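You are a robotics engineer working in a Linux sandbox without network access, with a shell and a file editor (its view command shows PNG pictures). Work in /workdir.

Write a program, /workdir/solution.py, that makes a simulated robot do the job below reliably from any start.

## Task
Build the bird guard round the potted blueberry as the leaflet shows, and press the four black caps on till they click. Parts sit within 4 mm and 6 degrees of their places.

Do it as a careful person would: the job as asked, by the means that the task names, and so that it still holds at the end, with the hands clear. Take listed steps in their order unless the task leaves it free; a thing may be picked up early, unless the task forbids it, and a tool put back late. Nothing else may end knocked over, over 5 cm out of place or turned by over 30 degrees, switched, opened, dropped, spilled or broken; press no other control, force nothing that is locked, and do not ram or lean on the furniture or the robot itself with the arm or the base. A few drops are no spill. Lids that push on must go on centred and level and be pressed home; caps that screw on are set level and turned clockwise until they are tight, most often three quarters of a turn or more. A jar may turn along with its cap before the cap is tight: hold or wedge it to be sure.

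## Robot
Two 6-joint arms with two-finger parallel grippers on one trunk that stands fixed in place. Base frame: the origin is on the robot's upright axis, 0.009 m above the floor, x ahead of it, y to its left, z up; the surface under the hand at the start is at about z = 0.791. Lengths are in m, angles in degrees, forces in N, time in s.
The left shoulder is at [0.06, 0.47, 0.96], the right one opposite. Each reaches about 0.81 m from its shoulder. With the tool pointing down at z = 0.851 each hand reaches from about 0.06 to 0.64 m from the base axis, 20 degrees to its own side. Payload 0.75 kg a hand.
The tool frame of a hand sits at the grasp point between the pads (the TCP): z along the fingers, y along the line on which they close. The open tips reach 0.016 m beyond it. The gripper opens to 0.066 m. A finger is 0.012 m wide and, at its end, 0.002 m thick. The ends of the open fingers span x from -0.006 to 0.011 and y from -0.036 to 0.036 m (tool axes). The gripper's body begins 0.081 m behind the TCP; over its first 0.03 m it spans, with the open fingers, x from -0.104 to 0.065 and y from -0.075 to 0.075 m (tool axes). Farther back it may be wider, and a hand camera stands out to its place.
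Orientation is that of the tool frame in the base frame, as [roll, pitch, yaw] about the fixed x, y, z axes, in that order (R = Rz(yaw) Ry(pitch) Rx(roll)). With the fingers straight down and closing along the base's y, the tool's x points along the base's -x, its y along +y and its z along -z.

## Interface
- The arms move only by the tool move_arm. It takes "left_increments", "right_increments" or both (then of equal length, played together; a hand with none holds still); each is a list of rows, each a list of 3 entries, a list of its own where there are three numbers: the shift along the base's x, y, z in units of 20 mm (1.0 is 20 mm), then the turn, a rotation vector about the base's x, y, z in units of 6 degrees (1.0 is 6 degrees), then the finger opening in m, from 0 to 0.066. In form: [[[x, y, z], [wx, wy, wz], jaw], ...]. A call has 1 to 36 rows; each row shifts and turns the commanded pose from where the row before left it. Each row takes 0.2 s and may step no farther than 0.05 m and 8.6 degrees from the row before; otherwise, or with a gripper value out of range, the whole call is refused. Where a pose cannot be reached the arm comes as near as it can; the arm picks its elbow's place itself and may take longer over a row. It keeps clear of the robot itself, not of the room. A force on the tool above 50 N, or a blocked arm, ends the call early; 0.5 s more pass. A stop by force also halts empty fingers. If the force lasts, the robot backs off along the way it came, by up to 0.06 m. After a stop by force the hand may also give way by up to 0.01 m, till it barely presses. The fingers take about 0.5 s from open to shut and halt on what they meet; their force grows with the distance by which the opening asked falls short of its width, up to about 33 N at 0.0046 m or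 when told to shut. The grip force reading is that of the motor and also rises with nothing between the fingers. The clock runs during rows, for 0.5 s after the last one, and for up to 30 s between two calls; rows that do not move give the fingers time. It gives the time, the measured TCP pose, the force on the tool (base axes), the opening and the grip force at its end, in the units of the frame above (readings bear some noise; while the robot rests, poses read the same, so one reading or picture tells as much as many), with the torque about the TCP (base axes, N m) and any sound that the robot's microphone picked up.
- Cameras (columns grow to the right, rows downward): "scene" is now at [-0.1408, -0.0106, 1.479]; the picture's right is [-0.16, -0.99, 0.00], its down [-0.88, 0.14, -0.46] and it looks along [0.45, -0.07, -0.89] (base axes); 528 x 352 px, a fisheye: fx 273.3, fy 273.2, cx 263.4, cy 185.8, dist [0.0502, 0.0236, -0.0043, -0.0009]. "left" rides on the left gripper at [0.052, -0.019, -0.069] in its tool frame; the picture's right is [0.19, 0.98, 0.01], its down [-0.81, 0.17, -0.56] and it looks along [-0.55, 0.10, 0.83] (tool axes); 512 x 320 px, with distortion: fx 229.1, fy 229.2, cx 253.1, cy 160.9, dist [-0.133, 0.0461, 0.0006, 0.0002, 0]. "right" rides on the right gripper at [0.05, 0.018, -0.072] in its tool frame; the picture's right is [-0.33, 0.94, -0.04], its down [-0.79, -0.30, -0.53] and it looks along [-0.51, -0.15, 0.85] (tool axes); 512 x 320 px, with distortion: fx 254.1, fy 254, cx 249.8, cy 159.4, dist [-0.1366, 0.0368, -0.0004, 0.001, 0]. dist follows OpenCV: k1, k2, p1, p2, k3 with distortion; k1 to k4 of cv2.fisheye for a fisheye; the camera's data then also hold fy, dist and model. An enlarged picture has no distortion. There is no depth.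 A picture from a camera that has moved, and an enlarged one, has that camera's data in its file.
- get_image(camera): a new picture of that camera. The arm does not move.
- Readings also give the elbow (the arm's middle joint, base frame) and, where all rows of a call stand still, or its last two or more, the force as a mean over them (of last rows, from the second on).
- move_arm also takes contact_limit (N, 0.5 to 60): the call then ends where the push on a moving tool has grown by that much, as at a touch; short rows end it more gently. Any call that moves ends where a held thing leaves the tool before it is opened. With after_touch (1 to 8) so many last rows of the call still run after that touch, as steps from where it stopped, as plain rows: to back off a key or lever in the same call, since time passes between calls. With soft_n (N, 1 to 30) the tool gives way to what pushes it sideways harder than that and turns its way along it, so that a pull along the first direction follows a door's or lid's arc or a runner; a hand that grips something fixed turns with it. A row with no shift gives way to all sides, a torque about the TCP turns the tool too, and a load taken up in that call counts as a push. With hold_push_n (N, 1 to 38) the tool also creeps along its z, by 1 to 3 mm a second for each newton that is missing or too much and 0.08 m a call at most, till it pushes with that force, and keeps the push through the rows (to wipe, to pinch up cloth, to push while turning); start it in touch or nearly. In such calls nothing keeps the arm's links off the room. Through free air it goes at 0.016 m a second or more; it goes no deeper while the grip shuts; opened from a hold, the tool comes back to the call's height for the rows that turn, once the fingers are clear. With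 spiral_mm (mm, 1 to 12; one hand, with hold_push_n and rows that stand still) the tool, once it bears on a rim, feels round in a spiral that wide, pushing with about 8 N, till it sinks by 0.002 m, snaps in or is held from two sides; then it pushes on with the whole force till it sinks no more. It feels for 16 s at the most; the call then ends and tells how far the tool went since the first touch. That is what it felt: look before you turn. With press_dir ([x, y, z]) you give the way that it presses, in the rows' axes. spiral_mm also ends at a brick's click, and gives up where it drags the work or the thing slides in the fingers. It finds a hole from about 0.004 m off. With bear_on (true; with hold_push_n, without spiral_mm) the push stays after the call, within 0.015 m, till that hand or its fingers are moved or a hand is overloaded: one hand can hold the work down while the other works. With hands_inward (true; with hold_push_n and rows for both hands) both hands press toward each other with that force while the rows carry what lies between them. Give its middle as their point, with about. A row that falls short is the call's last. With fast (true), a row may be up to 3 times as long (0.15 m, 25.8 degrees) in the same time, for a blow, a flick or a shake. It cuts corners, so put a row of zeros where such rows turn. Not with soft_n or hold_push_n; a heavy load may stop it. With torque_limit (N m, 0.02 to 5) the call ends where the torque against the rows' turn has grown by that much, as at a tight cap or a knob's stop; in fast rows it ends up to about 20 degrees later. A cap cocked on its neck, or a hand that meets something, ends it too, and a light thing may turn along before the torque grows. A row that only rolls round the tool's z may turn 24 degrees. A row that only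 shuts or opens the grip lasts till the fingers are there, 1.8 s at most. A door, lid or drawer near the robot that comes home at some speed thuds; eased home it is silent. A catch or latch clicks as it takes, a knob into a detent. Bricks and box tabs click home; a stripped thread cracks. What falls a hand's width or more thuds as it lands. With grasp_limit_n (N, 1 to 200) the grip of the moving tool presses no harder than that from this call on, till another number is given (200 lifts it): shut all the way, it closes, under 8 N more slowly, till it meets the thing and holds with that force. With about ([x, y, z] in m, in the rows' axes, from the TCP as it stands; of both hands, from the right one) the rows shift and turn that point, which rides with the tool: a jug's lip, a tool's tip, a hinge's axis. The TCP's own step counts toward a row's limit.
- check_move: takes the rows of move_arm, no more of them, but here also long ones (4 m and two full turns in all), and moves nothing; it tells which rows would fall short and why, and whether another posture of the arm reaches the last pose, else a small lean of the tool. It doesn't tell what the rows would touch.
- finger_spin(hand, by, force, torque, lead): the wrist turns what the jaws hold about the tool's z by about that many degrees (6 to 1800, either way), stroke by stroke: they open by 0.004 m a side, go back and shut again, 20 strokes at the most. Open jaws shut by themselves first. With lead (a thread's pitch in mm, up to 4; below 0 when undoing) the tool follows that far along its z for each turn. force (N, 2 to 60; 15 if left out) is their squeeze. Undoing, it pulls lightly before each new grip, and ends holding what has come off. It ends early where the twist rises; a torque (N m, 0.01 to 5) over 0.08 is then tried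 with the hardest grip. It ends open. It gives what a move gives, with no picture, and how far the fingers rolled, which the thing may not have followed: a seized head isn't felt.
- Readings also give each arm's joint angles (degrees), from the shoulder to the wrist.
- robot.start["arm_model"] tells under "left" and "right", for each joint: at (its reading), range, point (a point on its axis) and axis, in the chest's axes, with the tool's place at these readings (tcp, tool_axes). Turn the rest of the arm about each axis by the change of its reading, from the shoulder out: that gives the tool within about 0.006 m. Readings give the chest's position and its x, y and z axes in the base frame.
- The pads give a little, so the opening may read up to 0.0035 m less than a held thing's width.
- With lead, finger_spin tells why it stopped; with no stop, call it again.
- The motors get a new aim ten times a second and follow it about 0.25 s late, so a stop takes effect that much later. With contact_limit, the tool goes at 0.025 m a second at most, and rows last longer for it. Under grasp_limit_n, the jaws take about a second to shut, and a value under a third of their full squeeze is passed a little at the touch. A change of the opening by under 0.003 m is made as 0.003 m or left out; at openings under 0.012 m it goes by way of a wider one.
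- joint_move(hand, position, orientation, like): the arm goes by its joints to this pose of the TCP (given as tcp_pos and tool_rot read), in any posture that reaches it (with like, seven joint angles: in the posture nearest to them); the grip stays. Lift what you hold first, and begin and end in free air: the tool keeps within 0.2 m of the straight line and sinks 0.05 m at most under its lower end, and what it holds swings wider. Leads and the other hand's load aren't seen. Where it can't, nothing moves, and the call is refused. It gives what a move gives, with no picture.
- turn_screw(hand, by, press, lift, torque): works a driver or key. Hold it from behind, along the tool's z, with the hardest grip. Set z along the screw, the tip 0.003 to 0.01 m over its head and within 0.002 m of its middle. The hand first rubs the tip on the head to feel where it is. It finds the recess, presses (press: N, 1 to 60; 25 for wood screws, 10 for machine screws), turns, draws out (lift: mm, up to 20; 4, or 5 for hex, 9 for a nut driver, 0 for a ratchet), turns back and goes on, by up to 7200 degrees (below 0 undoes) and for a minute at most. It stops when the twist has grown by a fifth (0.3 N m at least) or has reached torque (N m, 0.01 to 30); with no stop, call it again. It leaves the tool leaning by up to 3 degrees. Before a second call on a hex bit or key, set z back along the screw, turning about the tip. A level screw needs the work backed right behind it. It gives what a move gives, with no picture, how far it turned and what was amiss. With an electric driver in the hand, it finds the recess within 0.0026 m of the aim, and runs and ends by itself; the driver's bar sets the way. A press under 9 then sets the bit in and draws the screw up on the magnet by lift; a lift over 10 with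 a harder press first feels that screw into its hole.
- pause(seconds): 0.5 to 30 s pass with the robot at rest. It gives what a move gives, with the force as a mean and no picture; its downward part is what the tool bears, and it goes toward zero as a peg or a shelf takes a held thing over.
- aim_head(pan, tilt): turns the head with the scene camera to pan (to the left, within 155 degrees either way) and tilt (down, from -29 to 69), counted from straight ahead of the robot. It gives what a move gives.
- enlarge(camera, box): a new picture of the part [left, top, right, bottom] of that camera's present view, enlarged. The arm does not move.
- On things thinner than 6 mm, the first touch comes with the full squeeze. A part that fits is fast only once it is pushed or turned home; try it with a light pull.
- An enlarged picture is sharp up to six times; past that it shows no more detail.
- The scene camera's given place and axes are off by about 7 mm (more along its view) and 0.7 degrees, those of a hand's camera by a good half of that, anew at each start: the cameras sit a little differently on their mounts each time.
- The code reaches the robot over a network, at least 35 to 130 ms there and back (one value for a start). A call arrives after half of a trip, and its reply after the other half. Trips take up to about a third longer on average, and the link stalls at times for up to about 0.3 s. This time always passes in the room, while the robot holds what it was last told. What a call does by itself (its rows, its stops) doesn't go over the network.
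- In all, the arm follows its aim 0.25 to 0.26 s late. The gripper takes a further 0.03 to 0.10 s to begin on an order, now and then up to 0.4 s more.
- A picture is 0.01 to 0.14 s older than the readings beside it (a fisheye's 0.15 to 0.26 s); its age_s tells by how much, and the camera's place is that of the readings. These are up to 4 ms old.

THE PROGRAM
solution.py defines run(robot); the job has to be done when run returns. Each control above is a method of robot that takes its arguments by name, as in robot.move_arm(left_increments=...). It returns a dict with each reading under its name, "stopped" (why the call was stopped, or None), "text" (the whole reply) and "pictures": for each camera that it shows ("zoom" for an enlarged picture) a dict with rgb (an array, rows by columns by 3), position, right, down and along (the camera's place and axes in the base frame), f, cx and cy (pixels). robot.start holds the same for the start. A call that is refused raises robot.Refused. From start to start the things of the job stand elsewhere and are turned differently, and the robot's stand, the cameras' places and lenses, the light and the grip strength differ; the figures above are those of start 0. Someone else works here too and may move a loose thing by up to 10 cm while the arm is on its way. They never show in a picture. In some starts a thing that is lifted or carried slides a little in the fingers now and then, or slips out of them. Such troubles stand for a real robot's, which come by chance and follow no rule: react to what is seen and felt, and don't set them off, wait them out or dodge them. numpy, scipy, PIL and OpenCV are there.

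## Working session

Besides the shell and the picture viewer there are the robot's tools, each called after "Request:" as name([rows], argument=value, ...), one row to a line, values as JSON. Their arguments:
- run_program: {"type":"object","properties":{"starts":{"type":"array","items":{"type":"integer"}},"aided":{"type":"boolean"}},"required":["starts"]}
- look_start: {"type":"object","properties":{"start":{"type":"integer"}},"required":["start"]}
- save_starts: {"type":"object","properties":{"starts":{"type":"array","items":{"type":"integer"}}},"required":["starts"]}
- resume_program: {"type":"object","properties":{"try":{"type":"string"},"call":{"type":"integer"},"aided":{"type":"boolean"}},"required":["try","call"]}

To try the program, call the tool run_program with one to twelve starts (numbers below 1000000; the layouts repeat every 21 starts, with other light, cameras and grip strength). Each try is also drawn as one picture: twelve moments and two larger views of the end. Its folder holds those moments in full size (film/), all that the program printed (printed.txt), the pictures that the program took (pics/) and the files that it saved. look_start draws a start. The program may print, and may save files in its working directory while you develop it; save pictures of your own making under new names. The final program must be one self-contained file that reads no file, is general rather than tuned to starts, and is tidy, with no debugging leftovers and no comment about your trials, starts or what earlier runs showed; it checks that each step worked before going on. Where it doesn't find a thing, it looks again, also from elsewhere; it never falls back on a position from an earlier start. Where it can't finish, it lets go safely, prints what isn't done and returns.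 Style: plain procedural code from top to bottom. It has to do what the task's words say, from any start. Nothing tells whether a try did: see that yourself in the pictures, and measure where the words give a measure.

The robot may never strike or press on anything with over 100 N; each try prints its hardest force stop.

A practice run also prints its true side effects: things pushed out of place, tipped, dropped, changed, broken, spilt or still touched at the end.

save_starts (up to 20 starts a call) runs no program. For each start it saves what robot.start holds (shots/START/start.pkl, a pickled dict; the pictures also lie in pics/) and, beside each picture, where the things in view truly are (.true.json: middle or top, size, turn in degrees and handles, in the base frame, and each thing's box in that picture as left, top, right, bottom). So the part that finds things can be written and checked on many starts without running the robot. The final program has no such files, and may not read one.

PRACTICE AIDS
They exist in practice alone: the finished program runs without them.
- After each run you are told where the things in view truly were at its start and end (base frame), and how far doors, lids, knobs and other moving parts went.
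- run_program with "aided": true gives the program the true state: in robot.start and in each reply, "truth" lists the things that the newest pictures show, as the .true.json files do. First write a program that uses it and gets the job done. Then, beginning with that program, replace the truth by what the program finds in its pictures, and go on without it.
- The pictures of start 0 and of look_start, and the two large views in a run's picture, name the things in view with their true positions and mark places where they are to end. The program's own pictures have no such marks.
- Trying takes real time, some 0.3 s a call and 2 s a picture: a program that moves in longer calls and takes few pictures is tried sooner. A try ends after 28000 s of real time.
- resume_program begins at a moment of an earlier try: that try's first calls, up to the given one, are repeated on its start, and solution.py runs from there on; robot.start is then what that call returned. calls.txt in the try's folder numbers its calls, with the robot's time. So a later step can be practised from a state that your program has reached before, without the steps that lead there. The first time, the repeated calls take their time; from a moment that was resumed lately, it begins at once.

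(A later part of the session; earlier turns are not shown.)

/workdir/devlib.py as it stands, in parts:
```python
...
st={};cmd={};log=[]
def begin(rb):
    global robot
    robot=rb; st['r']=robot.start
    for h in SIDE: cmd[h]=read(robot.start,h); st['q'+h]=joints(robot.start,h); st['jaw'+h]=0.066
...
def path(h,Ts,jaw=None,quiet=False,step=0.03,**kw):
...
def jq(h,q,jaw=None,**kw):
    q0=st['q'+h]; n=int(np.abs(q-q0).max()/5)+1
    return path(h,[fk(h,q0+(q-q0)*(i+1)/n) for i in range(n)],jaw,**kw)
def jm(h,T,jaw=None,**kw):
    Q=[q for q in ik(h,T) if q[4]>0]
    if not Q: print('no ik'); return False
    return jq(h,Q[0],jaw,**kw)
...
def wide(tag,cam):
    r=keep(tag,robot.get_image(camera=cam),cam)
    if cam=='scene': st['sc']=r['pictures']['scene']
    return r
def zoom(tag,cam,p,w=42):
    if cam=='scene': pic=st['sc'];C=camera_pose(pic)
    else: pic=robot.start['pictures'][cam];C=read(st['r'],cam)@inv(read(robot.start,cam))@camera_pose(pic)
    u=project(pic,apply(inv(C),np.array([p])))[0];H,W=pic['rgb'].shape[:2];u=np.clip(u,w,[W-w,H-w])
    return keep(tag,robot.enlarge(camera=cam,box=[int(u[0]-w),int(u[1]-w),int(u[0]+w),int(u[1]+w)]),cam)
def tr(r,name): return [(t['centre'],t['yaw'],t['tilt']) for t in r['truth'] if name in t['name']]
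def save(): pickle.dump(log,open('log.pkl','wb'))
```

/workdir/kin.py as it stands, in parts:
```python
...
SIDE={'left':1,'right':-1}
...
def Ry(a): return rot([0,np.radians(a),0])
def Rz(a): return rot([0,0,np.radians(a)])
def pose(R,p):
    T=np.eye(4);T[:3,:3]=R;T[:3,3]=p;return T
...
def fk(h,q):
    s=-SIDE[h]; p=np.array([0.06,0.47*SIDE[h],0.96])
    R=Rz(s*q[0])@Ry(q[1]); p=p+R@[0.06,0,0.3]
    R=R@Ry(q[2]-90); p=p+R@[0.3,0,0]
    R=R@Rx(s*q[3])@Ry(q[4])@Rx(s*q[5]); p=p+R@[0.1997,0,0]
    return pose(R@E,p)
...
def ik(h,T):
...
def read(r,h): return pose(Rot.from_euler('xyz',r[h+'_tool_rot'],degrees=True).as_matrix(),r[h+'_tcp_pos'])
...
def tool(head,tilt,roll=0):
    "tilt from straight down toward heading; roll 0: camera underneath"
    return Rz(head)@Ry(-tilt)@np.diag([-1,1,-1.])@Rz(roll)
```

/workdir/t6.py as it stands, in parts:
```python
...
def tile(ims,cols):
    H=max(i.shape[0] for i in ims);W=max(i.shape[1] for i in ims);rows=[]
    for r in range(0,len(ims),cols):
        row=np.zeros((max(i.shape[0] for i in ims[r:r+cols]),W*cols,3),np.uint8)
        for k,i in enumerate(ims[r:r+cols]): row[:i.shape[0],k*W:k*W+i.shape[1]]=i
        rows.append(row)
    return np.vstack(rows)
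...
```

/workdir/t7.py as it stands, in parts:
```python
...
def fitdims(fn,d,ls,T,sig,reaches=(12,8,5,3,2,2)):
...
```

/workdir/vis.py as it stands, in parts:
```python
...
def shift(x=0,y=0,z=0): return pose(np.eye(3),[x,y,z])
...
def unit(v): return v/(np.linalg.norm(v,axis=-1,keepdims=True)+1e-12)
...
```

View /workdir/v/a.png

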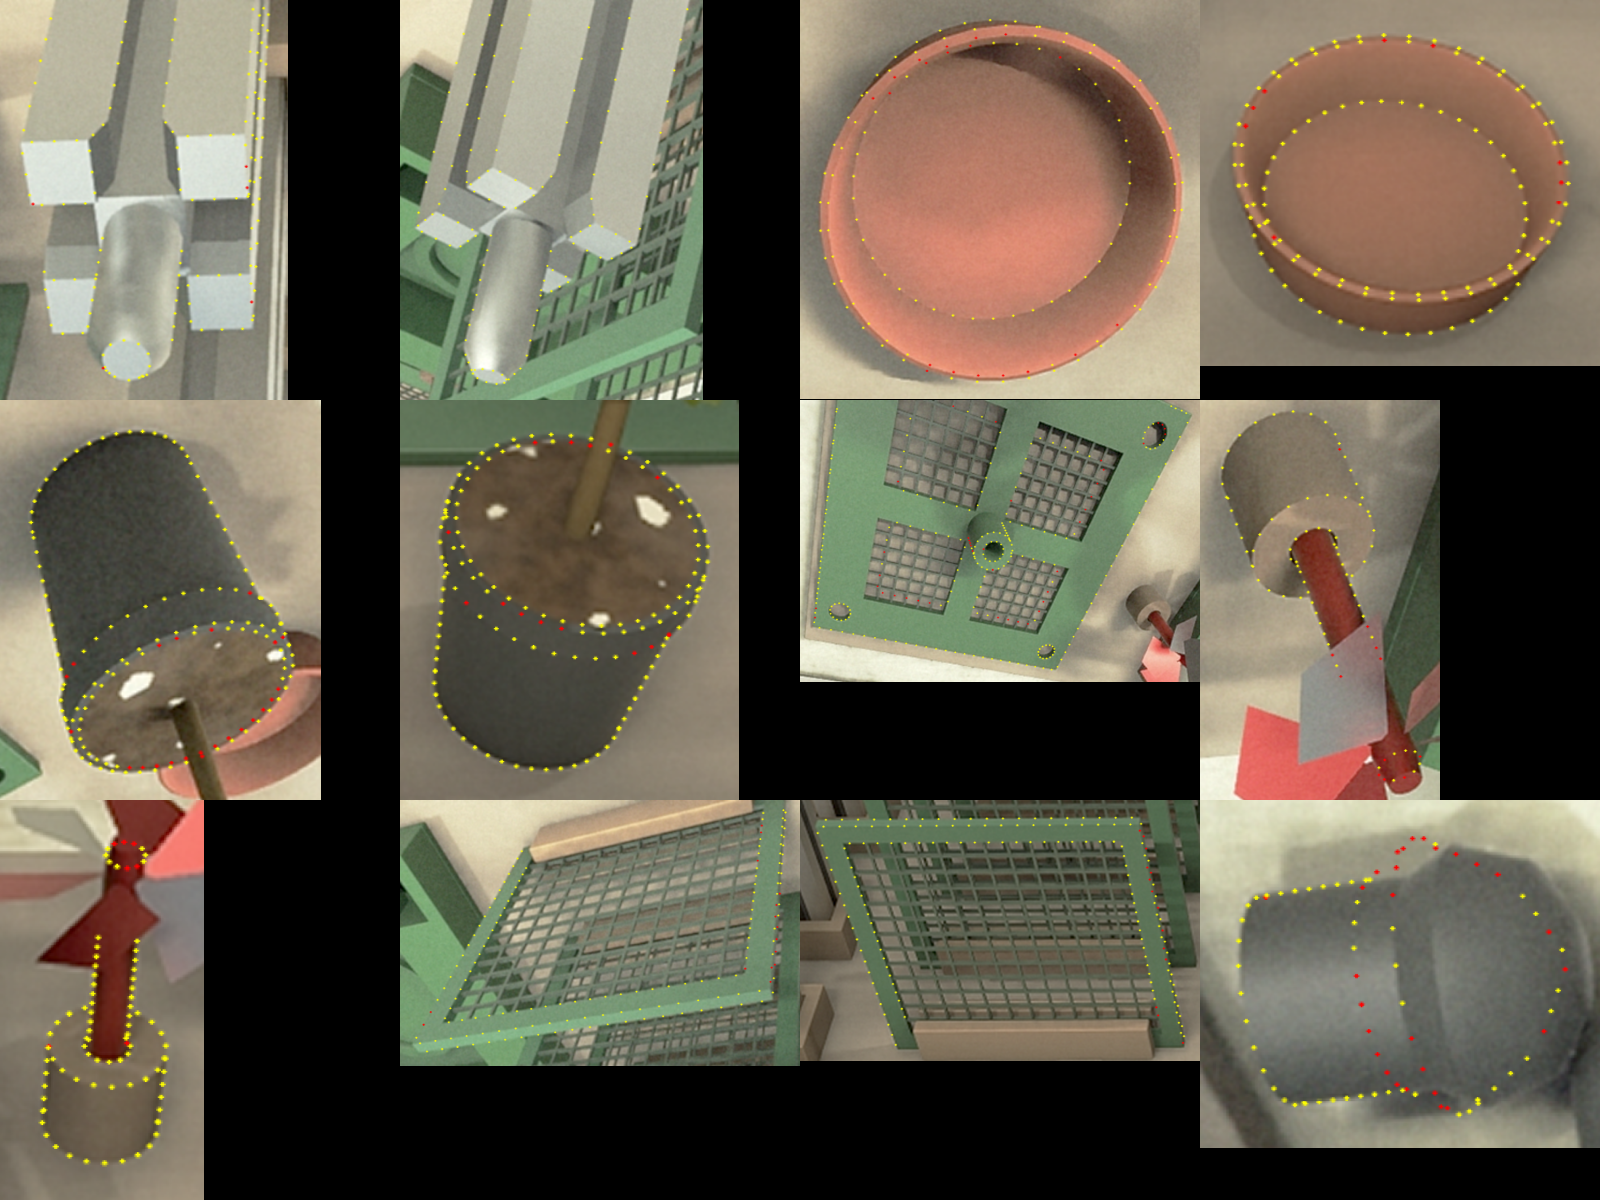

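```bash
cd /workdir
cat > t8.py <<'EOF'
exec(open('t7.py').read().rsplit("if __name__",1)[0])
R=Rz(80)@Ry(84);ims=[]
ims+=fitdims(cap,[10.2,18,12.7,22,8,29.5,32,4],[L['cap']],pose(R,np.array([.43,.3878,.8145])-.016*R[:,2]),[.002,.002,.0002,.005,.005,.1],(6,5,4,3,2,2))
R=Rz(206)@Ry(84)
ims+=fitdims(cap,[10.2,18,12.7,22,8,29.5,32,4],[L['cap']],pose(R,np.array([.4565,.4075,.8145])-.016*R[:,2]),[.002,.002,.0002,.005,.005,.1],(8,5,4,3,2,2))
cv2.imwrite('v/a.png',tile(ims,4))
EOF
python3 t8.py
cat > exp4.py <<'EOF'
OFF={'left':np.array([.53,.15,-.38,-1.64,.02,6.62]),'right':np.array([-.37,-.71,.69,2.1,-2.4,.84])}
def qof(h,T): return [q for q in ik(h,T) if q[4]>0][0]
def toread(h,T): return fk(h,qof(h,T)-OFF[h])
def fix(h,T,n=2):
    for i in range(n):
        M=read(st['r'],h);W=toread(h,T); path(h,[pose(W[:3,:3]@M[:3,:3].T@cmd[h][:3,:3],cmd[h][:3,3]+W[:3,3]-M[:3,3])],quiet=True)
    print('fix',1000*(read(st['r'],h)-W)[:3,3])
def rel(h,d,**kw): return path(h,[shift(*d)@cmd[h]],**kw)
def run(robot):
    begin(robot)
    for h in SIDE: path(h,[pose(tool(0,0),[0.3,0.5*SIDE[h],1.1])])
    robot.aim_head(pan=0,tilt=45); wide('wide','scene')
    h='right'
    jm(h,pose(tool(25,55),[.47,-.04,1.05]))
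    q0=st['q'+h].copy(); print(q0)
    for j in (1,2):
        o=[];q=st['q'+h].copy();qa=qof(h,read(st['r'],h))
        for d in [.2]*14+[0]*3+[-.2]*16+[0]*3+[.2]*12:
            q[j]+=d; jq(h,q,quiet=True); o.append((qof(h,read(st['r'],h))-qa)[j])
        print(j,np.array(o))
    # scarer
    T=pose(tool(40,35),[.5608,-.0964,.815+.068])
    jm(h,toread(h,shift(0,0,.06)@T)); fix(h,shift(0,0,.03)@T,1); fix(h,T,2); zoom('sc0','scene',[.56,-.097,.87])
    r=rel(h,[0,0,0],jaw=0,grasp_limit_n=4); print(r['right_gripper_force']); print(tr(zoom('sc1','scene',[.56,-.097,.87]),'scarer'))
    rel(h,[0,0,.06],step=.005); print(tr(zoom('sc2','scene',[.56,-.097,.9]),'scarer'))
    h='left'
    v=unit(np.array([.3,.05,1.1])-st['sc']['position']); z=unit(np.cross([0,0,-1],v)); 
    for tag,R,w in [('gy',np.array([np.cross(v,z),v,z]).T,.02),('gx',np.array([v,np.cross(z,v),z]).T,.03)]:
        T=pose(R,np.array([.3,.05,1.1])+.05*z)
        if jm(h,toread(h,T),w): zoom(tag,'scene',T[:3,3]-.07*T[:3,2],60)
    T=pose(tool(0,45),[.3897,.3386,.815+.15])
    jm(h,toread(h,shift(-.04,0,.1)@T),.05); fix(h,T@shift(0,0,-.05),2); fix(h,T,2);zoom('po0','scene',[.39,.34,.93])
    r=rel(h,[0,0,0],jaw=0); print(r['left_gripper_force']);print(tr(zoom('po1','scene',[.39,.34,.93]),'grooved'))
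    rel(h,[0,0,.07],step=.005); print(tr(zoom('po2','scene',[.39,.34,.93]),'grooved'))
    rel(h,[-.06,0,0]);rel(h,[0,-.1,.02]);print(tr(zoom('po3','scene',[.33,.24,.9],25),'grooved')); wide('po3w','left')
    save()
EOF
cat kin.py vis.py devlib.py exp4.py > solution.py
```

```text
cap [ 9.5 18.3 13.  21.9  9.9 27.5 32.7  4. ] pose [427.6  371.91 812.83] [-0.01  0.    2.66] share 0.7
cap [10.2 17.6 12.9 21.3  7.7 29.1 31.7  4. ] pose [470.92 414.74 812.83] [-0.    0.   -0.17] share 0.7
```

Request:
run_program(starts=[4], aided=true)

```text
start 4: the program crashed; ended at 106 s after 112 calls; force stops 0; side effects: guard scarer is still touched; picture: runs/010_start4/film.png
truly, at the start (base frame, m): grooved post middle [0.601, 0.34, 0.91], turned 90.0 degrees; mesh panel middle [0.604, 0.223, 0.886], turned -90.0 degrees; grooved post middle [0.53, 0.34, 0.91], turned 90.0 degrees; mesh panel middle [0.555, 0.223, 0.886], turned -90.0 degrees; grooved post middle [0.459, 0.34, 0.91], turned -86.0 degrees; mesh panel middle [0.506, 0.222, 0.886], turned -90.0 degrees; grooved post middle [0.388, 0.339, 0.91], turned 90.0 degrees; mesh panel middle [0.457, 0.222, 0.886], turned -90.0 degrees; little saucer middle [0.39, -0.113, 0.824], turned -90.0 degrees; potted blueberry middle [0.389, -0.221, 0.89], turned -90.0 degrees; mesh roof middle [0.542, -0.221, 0.831], turned -90.0 degrees; bird scarer middle [0.56, -0.097, 0.852], turned -90.0 degrees; post cap middle [0.456, 0.407, 0.814], turned -64.0 degrees; post cap middle [0.43, 0.387, 0.814], turned 175.0 degrees; guard board middle [0.489, 0.025, 0.819], turned -90.0 degrees; guard base middle [0.527, 0.025, 0.831], turned -90.0 degrees
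truly, at the end (base frame, m): grooved post middle [0.601, 0.34, 0.91], turned 90.0 degrees; mesh panel middle [0.604, 0.223, 0.886], turned -90.0 degrees; grooved post middle [0.53, 0.34, 0.91], turned 90.0 degrees; mesh panel middle [0.555, 0.223, 0.886], turned -90.0 degrees; grooved post middle [0.459, 0.34, 0.91], turned -86.0 degrees; mesh panel middle [0.506, 0.222, 0.886], turned -90.0 degrees; grooved post middle [0.388, 0.339, 0.91], turned 90.0 degrees; mesh panel middle [0.457, 0.222, 0.886], turned -90.0 degrees; little saucer middle [0.39, -0.113, 0.824], turned -90.0 degrees; potted blueberry middle [0.389, -0.221, 0.89], turned -90.0 degrees; mesh roof middle [0.542, -0.221, 0.831], turned -90.0 degrees; bird scarer middle [0.558, -0.095, 0.892], turned -90.0 degrees; post cap middle [0.456, 0.407, 0.814], turned -64.0 degrees; post cap middle [0.66, 0.245, 0.815], turned -146.0 degrees; post cap middle [0.714, 0.328, 0.815], turned -171.0 degrees; post cap middle [0.43, 0.387, 0.814], turned 175.0 degrees
truly, parts that move: small spray bottle trigger turns from 0 (shut) to 20 (open) degrees: -0 at the start, -0 to -0 on the way, -0 at the end
left 1.4 p [ 300.   500.5 1101.8] err [0.  0.5 1.8] dq [-0.1  0.2 -0.5 -0.1  0.6  0. ] F [7.0, 0.4, 5.2] w 0.066 None wall 1.0
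right 5.3 p [ 297.6 -498.  1104.7] err [-2.4  2.   4.7] dq [-0.5 -0.  -0.9  1.   1.4 -0.2] F [-5.5, -0.1, -6.4] w 0.066 None wall 2.7
right 12.6 p [ 466.9  -42.6 1048.1] err [-3.1 -2.6 -1.9] dq [-0.2 -0.6  0.8  2.3 -0.2 -2.6] F [-5.5, -7.8, 0.3] w 0.066 None wall 3.7
[ 54.05  18.49  83.23 -43.7   35.14  55.68]
1 [0.08 0.42 0.5  0.75 0.88 1.07 1.23 1.45 1.6  1.84 1.96 2.18 2.35 2.72 2.73 2.73 2.73 2.76 2.72 2.73 2.77 2.77 2.78 2.77 2.76 2.77 2.6  2.52 2.34 1.98 1.51 1.49 1.33
 1.31 1.31 1.31 1.27 1.29 1.26 1.26 1.23 1.26 1.26 1.26 1.33 1.51 1.61 1.97]
2 [ 0.11  0.02  0.47  0.51  0.79  0.93  0.97  1.21  1.59  1.6   2.11  2.05  2.32  2.73  2.82  2.82  2.82  2.84  2.77  2.6   2.55  2.    2.02  1.91  1.72  1.56  1.11  0.82
  0.72  0.55  0.59  0.17 -0.05 -0.05 -0.05 -0.05 -0.04 -0.04  0.    0.14  0.24  0.34  0.88  0.94  1.1   1.25  1.51  1.68]
right 91.5 p [ 555.  -101.   934.1] err [-2.6 -1.4 -1.2] dq [-0.4 -0.1  0.1  1.9  0.7 -1.7] F [-13.5, -9.5, -1.8] w 0.066 None wall 2.0
fix [ 3.27 -1.1   4.97]
fix [-2.71 -0.83 -5.13]
right 96.3 p [554.6 -99.7 869.4] err [-2.1 -4.2 -1.3] dq [-0.8 -0.1  0.2  3.1  1.  -3.4] F [-4.9, -4.1, 3.7] w 0.0473 None wall 2.5
5.5
[([0.56, -0.096, 0.852], -90.0, 2)]
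right 99.4 p [552.  -99.2 909.6] err [ -4.7  -3.7 -21.1] dq [-0.6  1.5  0.6  2.6  0.7 -2.6] F [1.9, 1.1, -7.1] w 0.0473 None wall 4.9
[([0.558, -0.095, 0.892], -90.0, 3)]
left 106.2 p [ 311.4    4.3 1103.2] err [-0.9  0.2  2.1] dq [ 0.3 -0.2  0.1  0.9 -0.1 -0.5] F [1.9, -0.1, 3.7] w 0.0201 None wall 6.6
Traceback (most recent call last):
  File "solution.py", line 214, in run
    if jm(h,toread(h,T),w): zoom(tag,'scene',T[:3,3]-.07*T[:3,2],60)
            ~~~~~~^^^^^
  File "solution.py", line 187, in toread
    def toread(h,T): return fk(h,qof(h,T)-OFF[h])
                                 ~~~^^^^^
  File "solution.py", line 186, in qof
    def qof(h,T): return [q for q in ik(h,T) if q[4]>0][0]
                         ~~~~~~~~~~~~~~~~~~~~~~~~~~~~~~^^^
IndexError: list index out of range
```

```bash
cd /workdir && ls && cat kin.py
```

```text
cal4.pkl
calx4.pkl
devlib.py
exp1.py
exp2.py
exp3.py
exp4.py
kin.py
lay.py
mont.py
pics
runs
shots
solution.py
start0
t1.py
t2.py
t3.py
t4.py
t5.py
t6.py
t7.py
t8.py
v
vis.py
import numpy as np
from scipy.spatial.transform import Rotation as Rot
SIDE={'left':1,'right':-1}
def rot(v): return Rot.from_rotvec(v).as_matrix()
def rv(R): return Rot.from_matrix(R).as_rotvec()
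def Rx(a): return rot([np.radians(a),0,0])
def Ry(a): return rot([0,np.radians(a),0])
def Rz(a): return rot([0,0,np.radians(a)])
def pose(R,p):
    T=np.eye(4);T[:3,:3]=R;T[:3,3]=p;return T
E=np.array([[0,0,1.],[0,1,0],[-1,0,0]])
def fk(h,q):
    s=-SIDE[h]; p=np.array([0.06,0.47*SIDE[h],0.96])
    R=Rz(s*q[0])@Ry(q[1]); p=p+R@[0.06,0,0.3]
    R=R@Ry(q[2]-90); p=p+R@[0.3,0,0]
    R=R@Rx(s*q[3])@Ry(q[4])@Rx(s*q[5]); p=p+R@[0.1997,0,0]
    return pose(R@E,p)
LO=np.array([-175,-104,13,-175,-105,-175.]);HI=np.array([175,70,178,175,126,175.])
def ik(h,T):
    s=-SIDE[h]; w=T[:3,3]-0.1997*T[:3,2]-[0.06,0.47*SIDE[h],0.96]
    a=np.hypot(.06,.3);b=.3;d=np.linalg.norm(w)
    if d>a+b: return []
    az=np.degrees(np.arctan2(w[1],w[0])); el=np.degrees(np.arctan2(w[2],np.hypot(w[0],w[1])))
    off=np.degrees(np.arctan2(.06,.3))
    q2=90-el-np.degrees(np.arccos((a*a+d*d-b*b)/(2*a*d)))-off
    q3=180-np.degrees(np.arccos((a*a+b*b-d*d)/(2*a*b)))+off
    M=(Rz(az)@Ry(q2+q3-90)).T@T[:3,:3]@E.T
    out=[]
    for f in (1,-1):
        q5=f*np.degrees(np.arccos(np.clip(M[0,0],-1,1)))
        q4=np.degrees(np.arctan2(f*M[1,0],-f*M[2,0])); q6=np.degrees(np.arctan2(f*M[0,1],f*M[0,2]))
        q=np.array([s*az,q2,q3,s*q4,q5,s*q6])
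        if (q>=LO).all() and (q<=HI).all(): out.append(q)
    return out
def read(r,h): return pose(Rot.from_euler('xyz',r[h+'_tool_rot'],degrees=True).as_matrix(),r[h+'_tcp_pos'])
def joints(r,h): return np.delete(np.array(r[h+'_joint angles'],float),2)
def tool(head,tilt,roll=0):
    "tilt from straight down toward heading; roll 0: camera underneath"
    return Rz(head)@Ry(-tilt)@np.diag([-1,1,-1.])@Rz(roll)
```

```bash
cd /workdir && cat vis.py && cat devlib.py
```

```text
import cv2
from scipy.spatial import ConvexHull
def inv(T): return pose(T[:3,:3].T,-T[:3,:3].T@T[:3,3])
def apply(T,P): return np.asarray(P)@T[:3,:3].T+T[:3,3]
def shift(x=0,y=0,z=0): return pose(np.eye(3),[x,y,z])
def nudge(T,d): return pose(rot(d[3:6])@T[:3,:3],T[:3,3]+d[:3])
def unit(v): return v/(np.linalg.norm(v,axis=-1,keepdims=True)+1e-12)
def camera_pose(pic):
    U,_,V=np.linalg.svd(np.array([pic['right'],pic['down'],pic['along']]).T)
    return pose(U@V,pic['position'])
def project(pic,P):
    xy=P[:,:2]/np.maximum(P[:,2:],1e-3); r2=(xy**2).sum(1,keepdims=True); k=pic.get('dist')
    if pic.get('model')=='fisheye':
        r=np.sqrt(r2)+1e-9; t=np.arctan(r); xy=xy*t*(1+k[0]*t**2+k[1]*t**4+k[2]*t**6+k[3]*t**8)/r
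    elif k is not None:
        x,y=xy[:,:1],xy[:,1:]
        xy=xy*(1+k[0]*r2+k[1]*r2**2)+np.hstack([2*k[2]*x*y+k[3]*(r2+2*x*x),k[2]*(r2+2*y*y)+2*k[3]*x*y])
    return xy*[pic['f'],pic.get('fy',pic['f'])]+[pic['cx'],pic['cy']]
def corners(lo,hi): return np.array([[x,y,z] for x in (lo[0],hi[0]) for y in (lo[1],hi[1]) for z in (lo[2],hi[2])],float)
def solid(P): return np.unique(ConvexHull(P).equations.round(7),axis=0)
def hidden(eye,P,solids,grow):
    out=np.zeros(len(P),bool)
    for S in solids:
        a=S[:,:3]@eye+S[:,3]-grow; b=P@S[:,:3].T+S[:,3]-grow
        t=a/np.where(np.abs(a-b)<1e-12,1e-12,a-b)
        enter=np.where(a>0,np.where(b>0,2,t),0).max(1); leave=np.where((a<=0)&(b>0),t,1).min(1)
        out|=enter<leave
    return out
def line(a,b,step):
    a,b=np.array(a,float),np.array(b,float); n=max(1,int(round(np.linalg.norm(b-a)/step)))
    return np.hstack([a+(b-a)*(np.arange(n)[:,None]+.5)/n,np.tile(unit(b-a),(n,1))])
def loop(P,step): return np.vstack([line(P[i-1],P[i],step) for i in range(len(P))])
def square(x,y,z,h,step): return loop([(x+h,y+h,z),(x-h,y+h,z),(x-h,y-h,z),(x+h,y-h,z)],step)
def circle(x,y,z,r,n):
    a=np.arange(n)*2*np.pi/n; c,s=np.cos(a),np.sin(a)
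    return np.c_[x+r*c,y+r*s,z+0*a,-s,c,0*a]
def limbs(cones,eye):
    out=[np.zeros((0,6))]
    for r0,z0,r1,z1,n in cones:
        m=(r1-r0)/(z1-z0); c=(r0+m*(eye[2]-z0))/(np.hypot(*eye[:2])+1e-9)
        if abs(c)<0.98:
            for s in (1,-1):
                a=np.arctan2(eye[1],eye[0])+s*np.arccos(c); d=np.array([np.cos(a),np.sin(a)])
                out.append(line([*r0*d,z0],[*r1*d,z1],np.hypot(r1-r0,z1-z0)/n))
    return np.vstack(out)
def prepare(pic):
    if 'img' not in pic: pic['img']=cv2.GaussianBlur(pic['rgb'].astype(np.float32),(0,0),0.7)+25
    return pic['img']
def profiles(pic,uv,nrm,reach):
    img=prepare(pic); s=np.arange(-reach-1.5,reach+1.6,0.5); tan=nrm[:,::-1]*[1,-1]; acc=0
    for o in (-2,-1,0,1,2):
        m=(uv[:,None]+nrm[:,None]*s[None,:,None]+tan[:,None]*o).astype(np.float32)
        acc=acc+cv2.remap(img,m[...,0],m[...,1],cv2.INTER_LINEAR,borderMode=cv2.BORDER_REPLICATE)/5
    return s[1:-1],np.sqrt((((acc[:,2:]-acc[:,:-2])/acc.mean(1,keepdims=True))**2).mean(2))
def peaks(pic,uv,nrm,reach,floor=0.012):
    s,g=profiles(pic,uv,nrm,reach); a,b,c=g[:,:-2],g[:,1:-1],g[:,2:]
    ok=(b>=a)&(b>c)&(b>floor); off=s[1:-1]+0.25*(a-c)/np.minimum(a-2*b+c,-1e-9)
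    score=np.where(ok,np.minimum(b,0.06)*np.exp(-0.5*(np.where(ok,off,0)/(0.6*reach))**2),0); i=score.argmax(1); r=np.arange(len(uv))
    return np.where(ok[r,i],off[r,i],0),np.where(ok[r,i],b[r,i],0)
def samples(pic,C,things):
    out=[]
    for i,(M,T,use) in enumerate(things):
        if not use: continue
        E=np.vstack([M['edges'],limbs(M.get('cones',[]),apply(inv(T),C[:3,3]))])
        W=apply(T,E[:,:3]); Q=apply(inv(C),W); uv=project(pic,Q); h,w=pic['rgb'].shape[:2]
        d=project(pic,apply(inv(C)@T,E[:,:3]+1e-4*E[:,3:]))-uv
        ok=(Q[:,2]>0.02)&(uv>4).all(1)&(uv<[w-5,h-5]).all(1)&(np.abs(Q[:,:2]).max(1)<1.6*Q[:,2])
        for N,U,_ in things:
            j=np.flatnonzero(ok); ok[j]=~hidden(apply(inv(U),C[:3,3]),apply(inv(U),W[j]),N['solids'],N.get('grow',-0.0002))
        out.append((i,E[ok,:3],uv[ok],unit(d[ok])[:,::-1]*[1,-1]))
    return out
def fit(pics,scene,sigma,reaches=(8,5,3,2,2),x=None):
    "scene(x) -> list per picture of (camera pose, [(model,pose,use)])"
    sigma=np.array(sigma,float); x=np.zeros(len(sigma)) if x is None else x.copy()
    for reach in reaches:
        obs=[]
        for v,(pic,(C,things)) in enumerate(zip(pics,scene(x))):
            for i,P,uv,n in samples(pic,C,things):
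                if len(P):
                    off,g=peaks(pic,uv,n,reach); obs.append((v,i,P,uv+n*off[:,None],n,g))
        def res(x):
            S=scene(x)
            return np.concatenate([((project(pics[v],apply(inv(S[v][0])@S[v][1][i][1],P))-t)*n).sum(1) for v,i,P,t,n,g in obs])
        g=np.concatenate([o[5] for o in obs]); r=res(x)
        J=np.array([(res(x+1e-3*s*e)-r)/1e-3 for s,e in zip(sigma,np.eye(len(x)))]).T; d=np.zeros(len(x))
        for c in np.geomspace(reach/1.5,max(0.5,reach/6),8):
            w=np.minimum(g/0.05,1)/(1+((r+J@d)/c)**2)**2
            H=J.T@(J*w[:,None])+np.eye(len(x)); d=-np.linalg.solve(H,J.T@(w*r)+x/sigma)
        x+=d*sigma; r=r+J@d
    good=(g>0)&(np.abs(r)<1)
    return x,dict(share=good.mean(),n=len(r),rms=np.sqrt((r[good]**2).mean()),sd=np.sqrt(np.diag(np.linalg.inv(H)))*sigma)
def overlay(pic,C,things,sc=2,gain=1):
    im=cv2.resize(np.clip(255*(pic['rgb'][...,::-1]/255.)**(1/gain),0,255).astype(np.uint8),None,fx=sc,fy=sc,interpolation=cv2.INTER_CUBIC)
    for i,P,uv,n in samples(pic,C,things):
        if not len(P): continue
        off,g=peaks(pic,uv,n,2)
        for p,o,gg in zip(uv,off,g): cv2.circle(im,tuple(np.round(((p+.5)*sc-.5)*8).astype(int)),8,(0,255,255) if gg>0 and abs(o)<1 else (0,0,255),-1,cv2.LINE_AA,3)
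    return im
import pickle,time,os,sys
np.set_printoptions(precision=2,suppress=True,linewidth=170)
st={};cmd={};log=[]
def begin(rb):
    global robot
    robot=rb; st['r']=robot.start
    for h in SIDE: cmd[h]=read(robot.start,h); st['q'+h]=joints(robot.start,h); st['jaw'+h]=0.066
def state(): return {a:b for a,b in st['r'].items() if a not in('pictures','text','truth')}
def path(h,Ts,jaw=None,quiet=False,step=0.03,**kw):
    rows=[]
    if jaw is not None: st['jaw'+h]=jaw
    for T in Ts:
        d=T[:3,3]-cmd[h][:3,3]; w=np.degrees(rv(T[:3,:3]@cmd[h][:3,:3].T))
        n=int(max(np.linalg.norm(d)/step,np.linalg.norm(w)/7))+1
        rows+=[[list(d/n/.02),list(w/n/6),st['jaw'+h]]]*n; cmd[h]=T
    t0=time.time()
    for i in range(0,len(rows),36):
        r=robot.move_arm(**{h+'_increments':rows[i:i+36]},**kw); st['r']=r
        x=[l for l in r['text'].split('\n') if not l.startswith(('t:','left_','right_','left joints','right joints','chest','head'))]
        if x: print(x)
    Q=ik(h,cmd[h])
    if Q: st['q'+h]=min(Q,key=lambda q:np.abs(q-joints(r,h)).sum())
    log.append(dict(tag='move',cam=None,hand=h,cmd=cmd[h].copy(),qc=st['q'+h].copy(),state=state()))
    M=read(r,h)
    if not quiet: print(h,r['t'],'p',1000*M[:3,3],'err',(1000*(M-cmd[h])[:3,3]).round(1),'dq',(joints(r,h)-st['q'+h]).round(1),'F',r[h+'_wrist_force'],'w',r[h+'_gripper_width'],r['stopped'],'wall %.1f'%(time.time()-t0))
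    return r
def jq(h,q,jaw=None,**kw):
    q0=st['q'+h]; n=int(np.abs(q-q0).max()/5)+1
    return path(h,[fk(h,q0+(q-q0)*(i+1)/n) for i in range(n)],jaw,**kw)
def jm(h,T,jaw=None,**kw):
    Q=[q for q in ik(h,T) if q[4]>0]
    if not Q: print('no ik'); return False
    return jq(h,Q[0],jaw,**kw)
def keep(tag,r,cam):
    for k,p in r['pictures'].items(): log.append(dict(tag=tag,cam=cam,pic=p,state=state(),truth=r.get('truth'),qc={h:st['q'+h].copy() for h in SIDE}))
    return r
def wide(tag,cam):
    r=keep(tag,robot.get_image(camera=cam),cam)
    if cam=='scene': st['sc']=r['pictures']['scene']
    return r
def zoom(tag,cam,p,w=42):
    if cam=='scene': pic=st['sc'];C=camera_pose(pic)
    else: pic=robot.start['pictures'][cam];C=read(st['r'],cam)@inv(read(robot.start,cam))@camera_pose(pic)
    u=project(pic,apply(inv(C),np.array([p])))[0];H,W=pic['rgb'].shape[:2];u=np.clip(u,w,[W-w,H-w])
    return keep(tag,robot.enlarge(camera=cam,box=[int(u[0]-w),int(u[1]-w),int(u[0]+w),int(u[1]+w)]),cam)
def tr(r,name): return [(t['centre'],t['yaw'],t['tilt']) for t in r['truth'] if name in t['name']]
def save(): pickle.dump(log,open('log.pkl','wb'))
```

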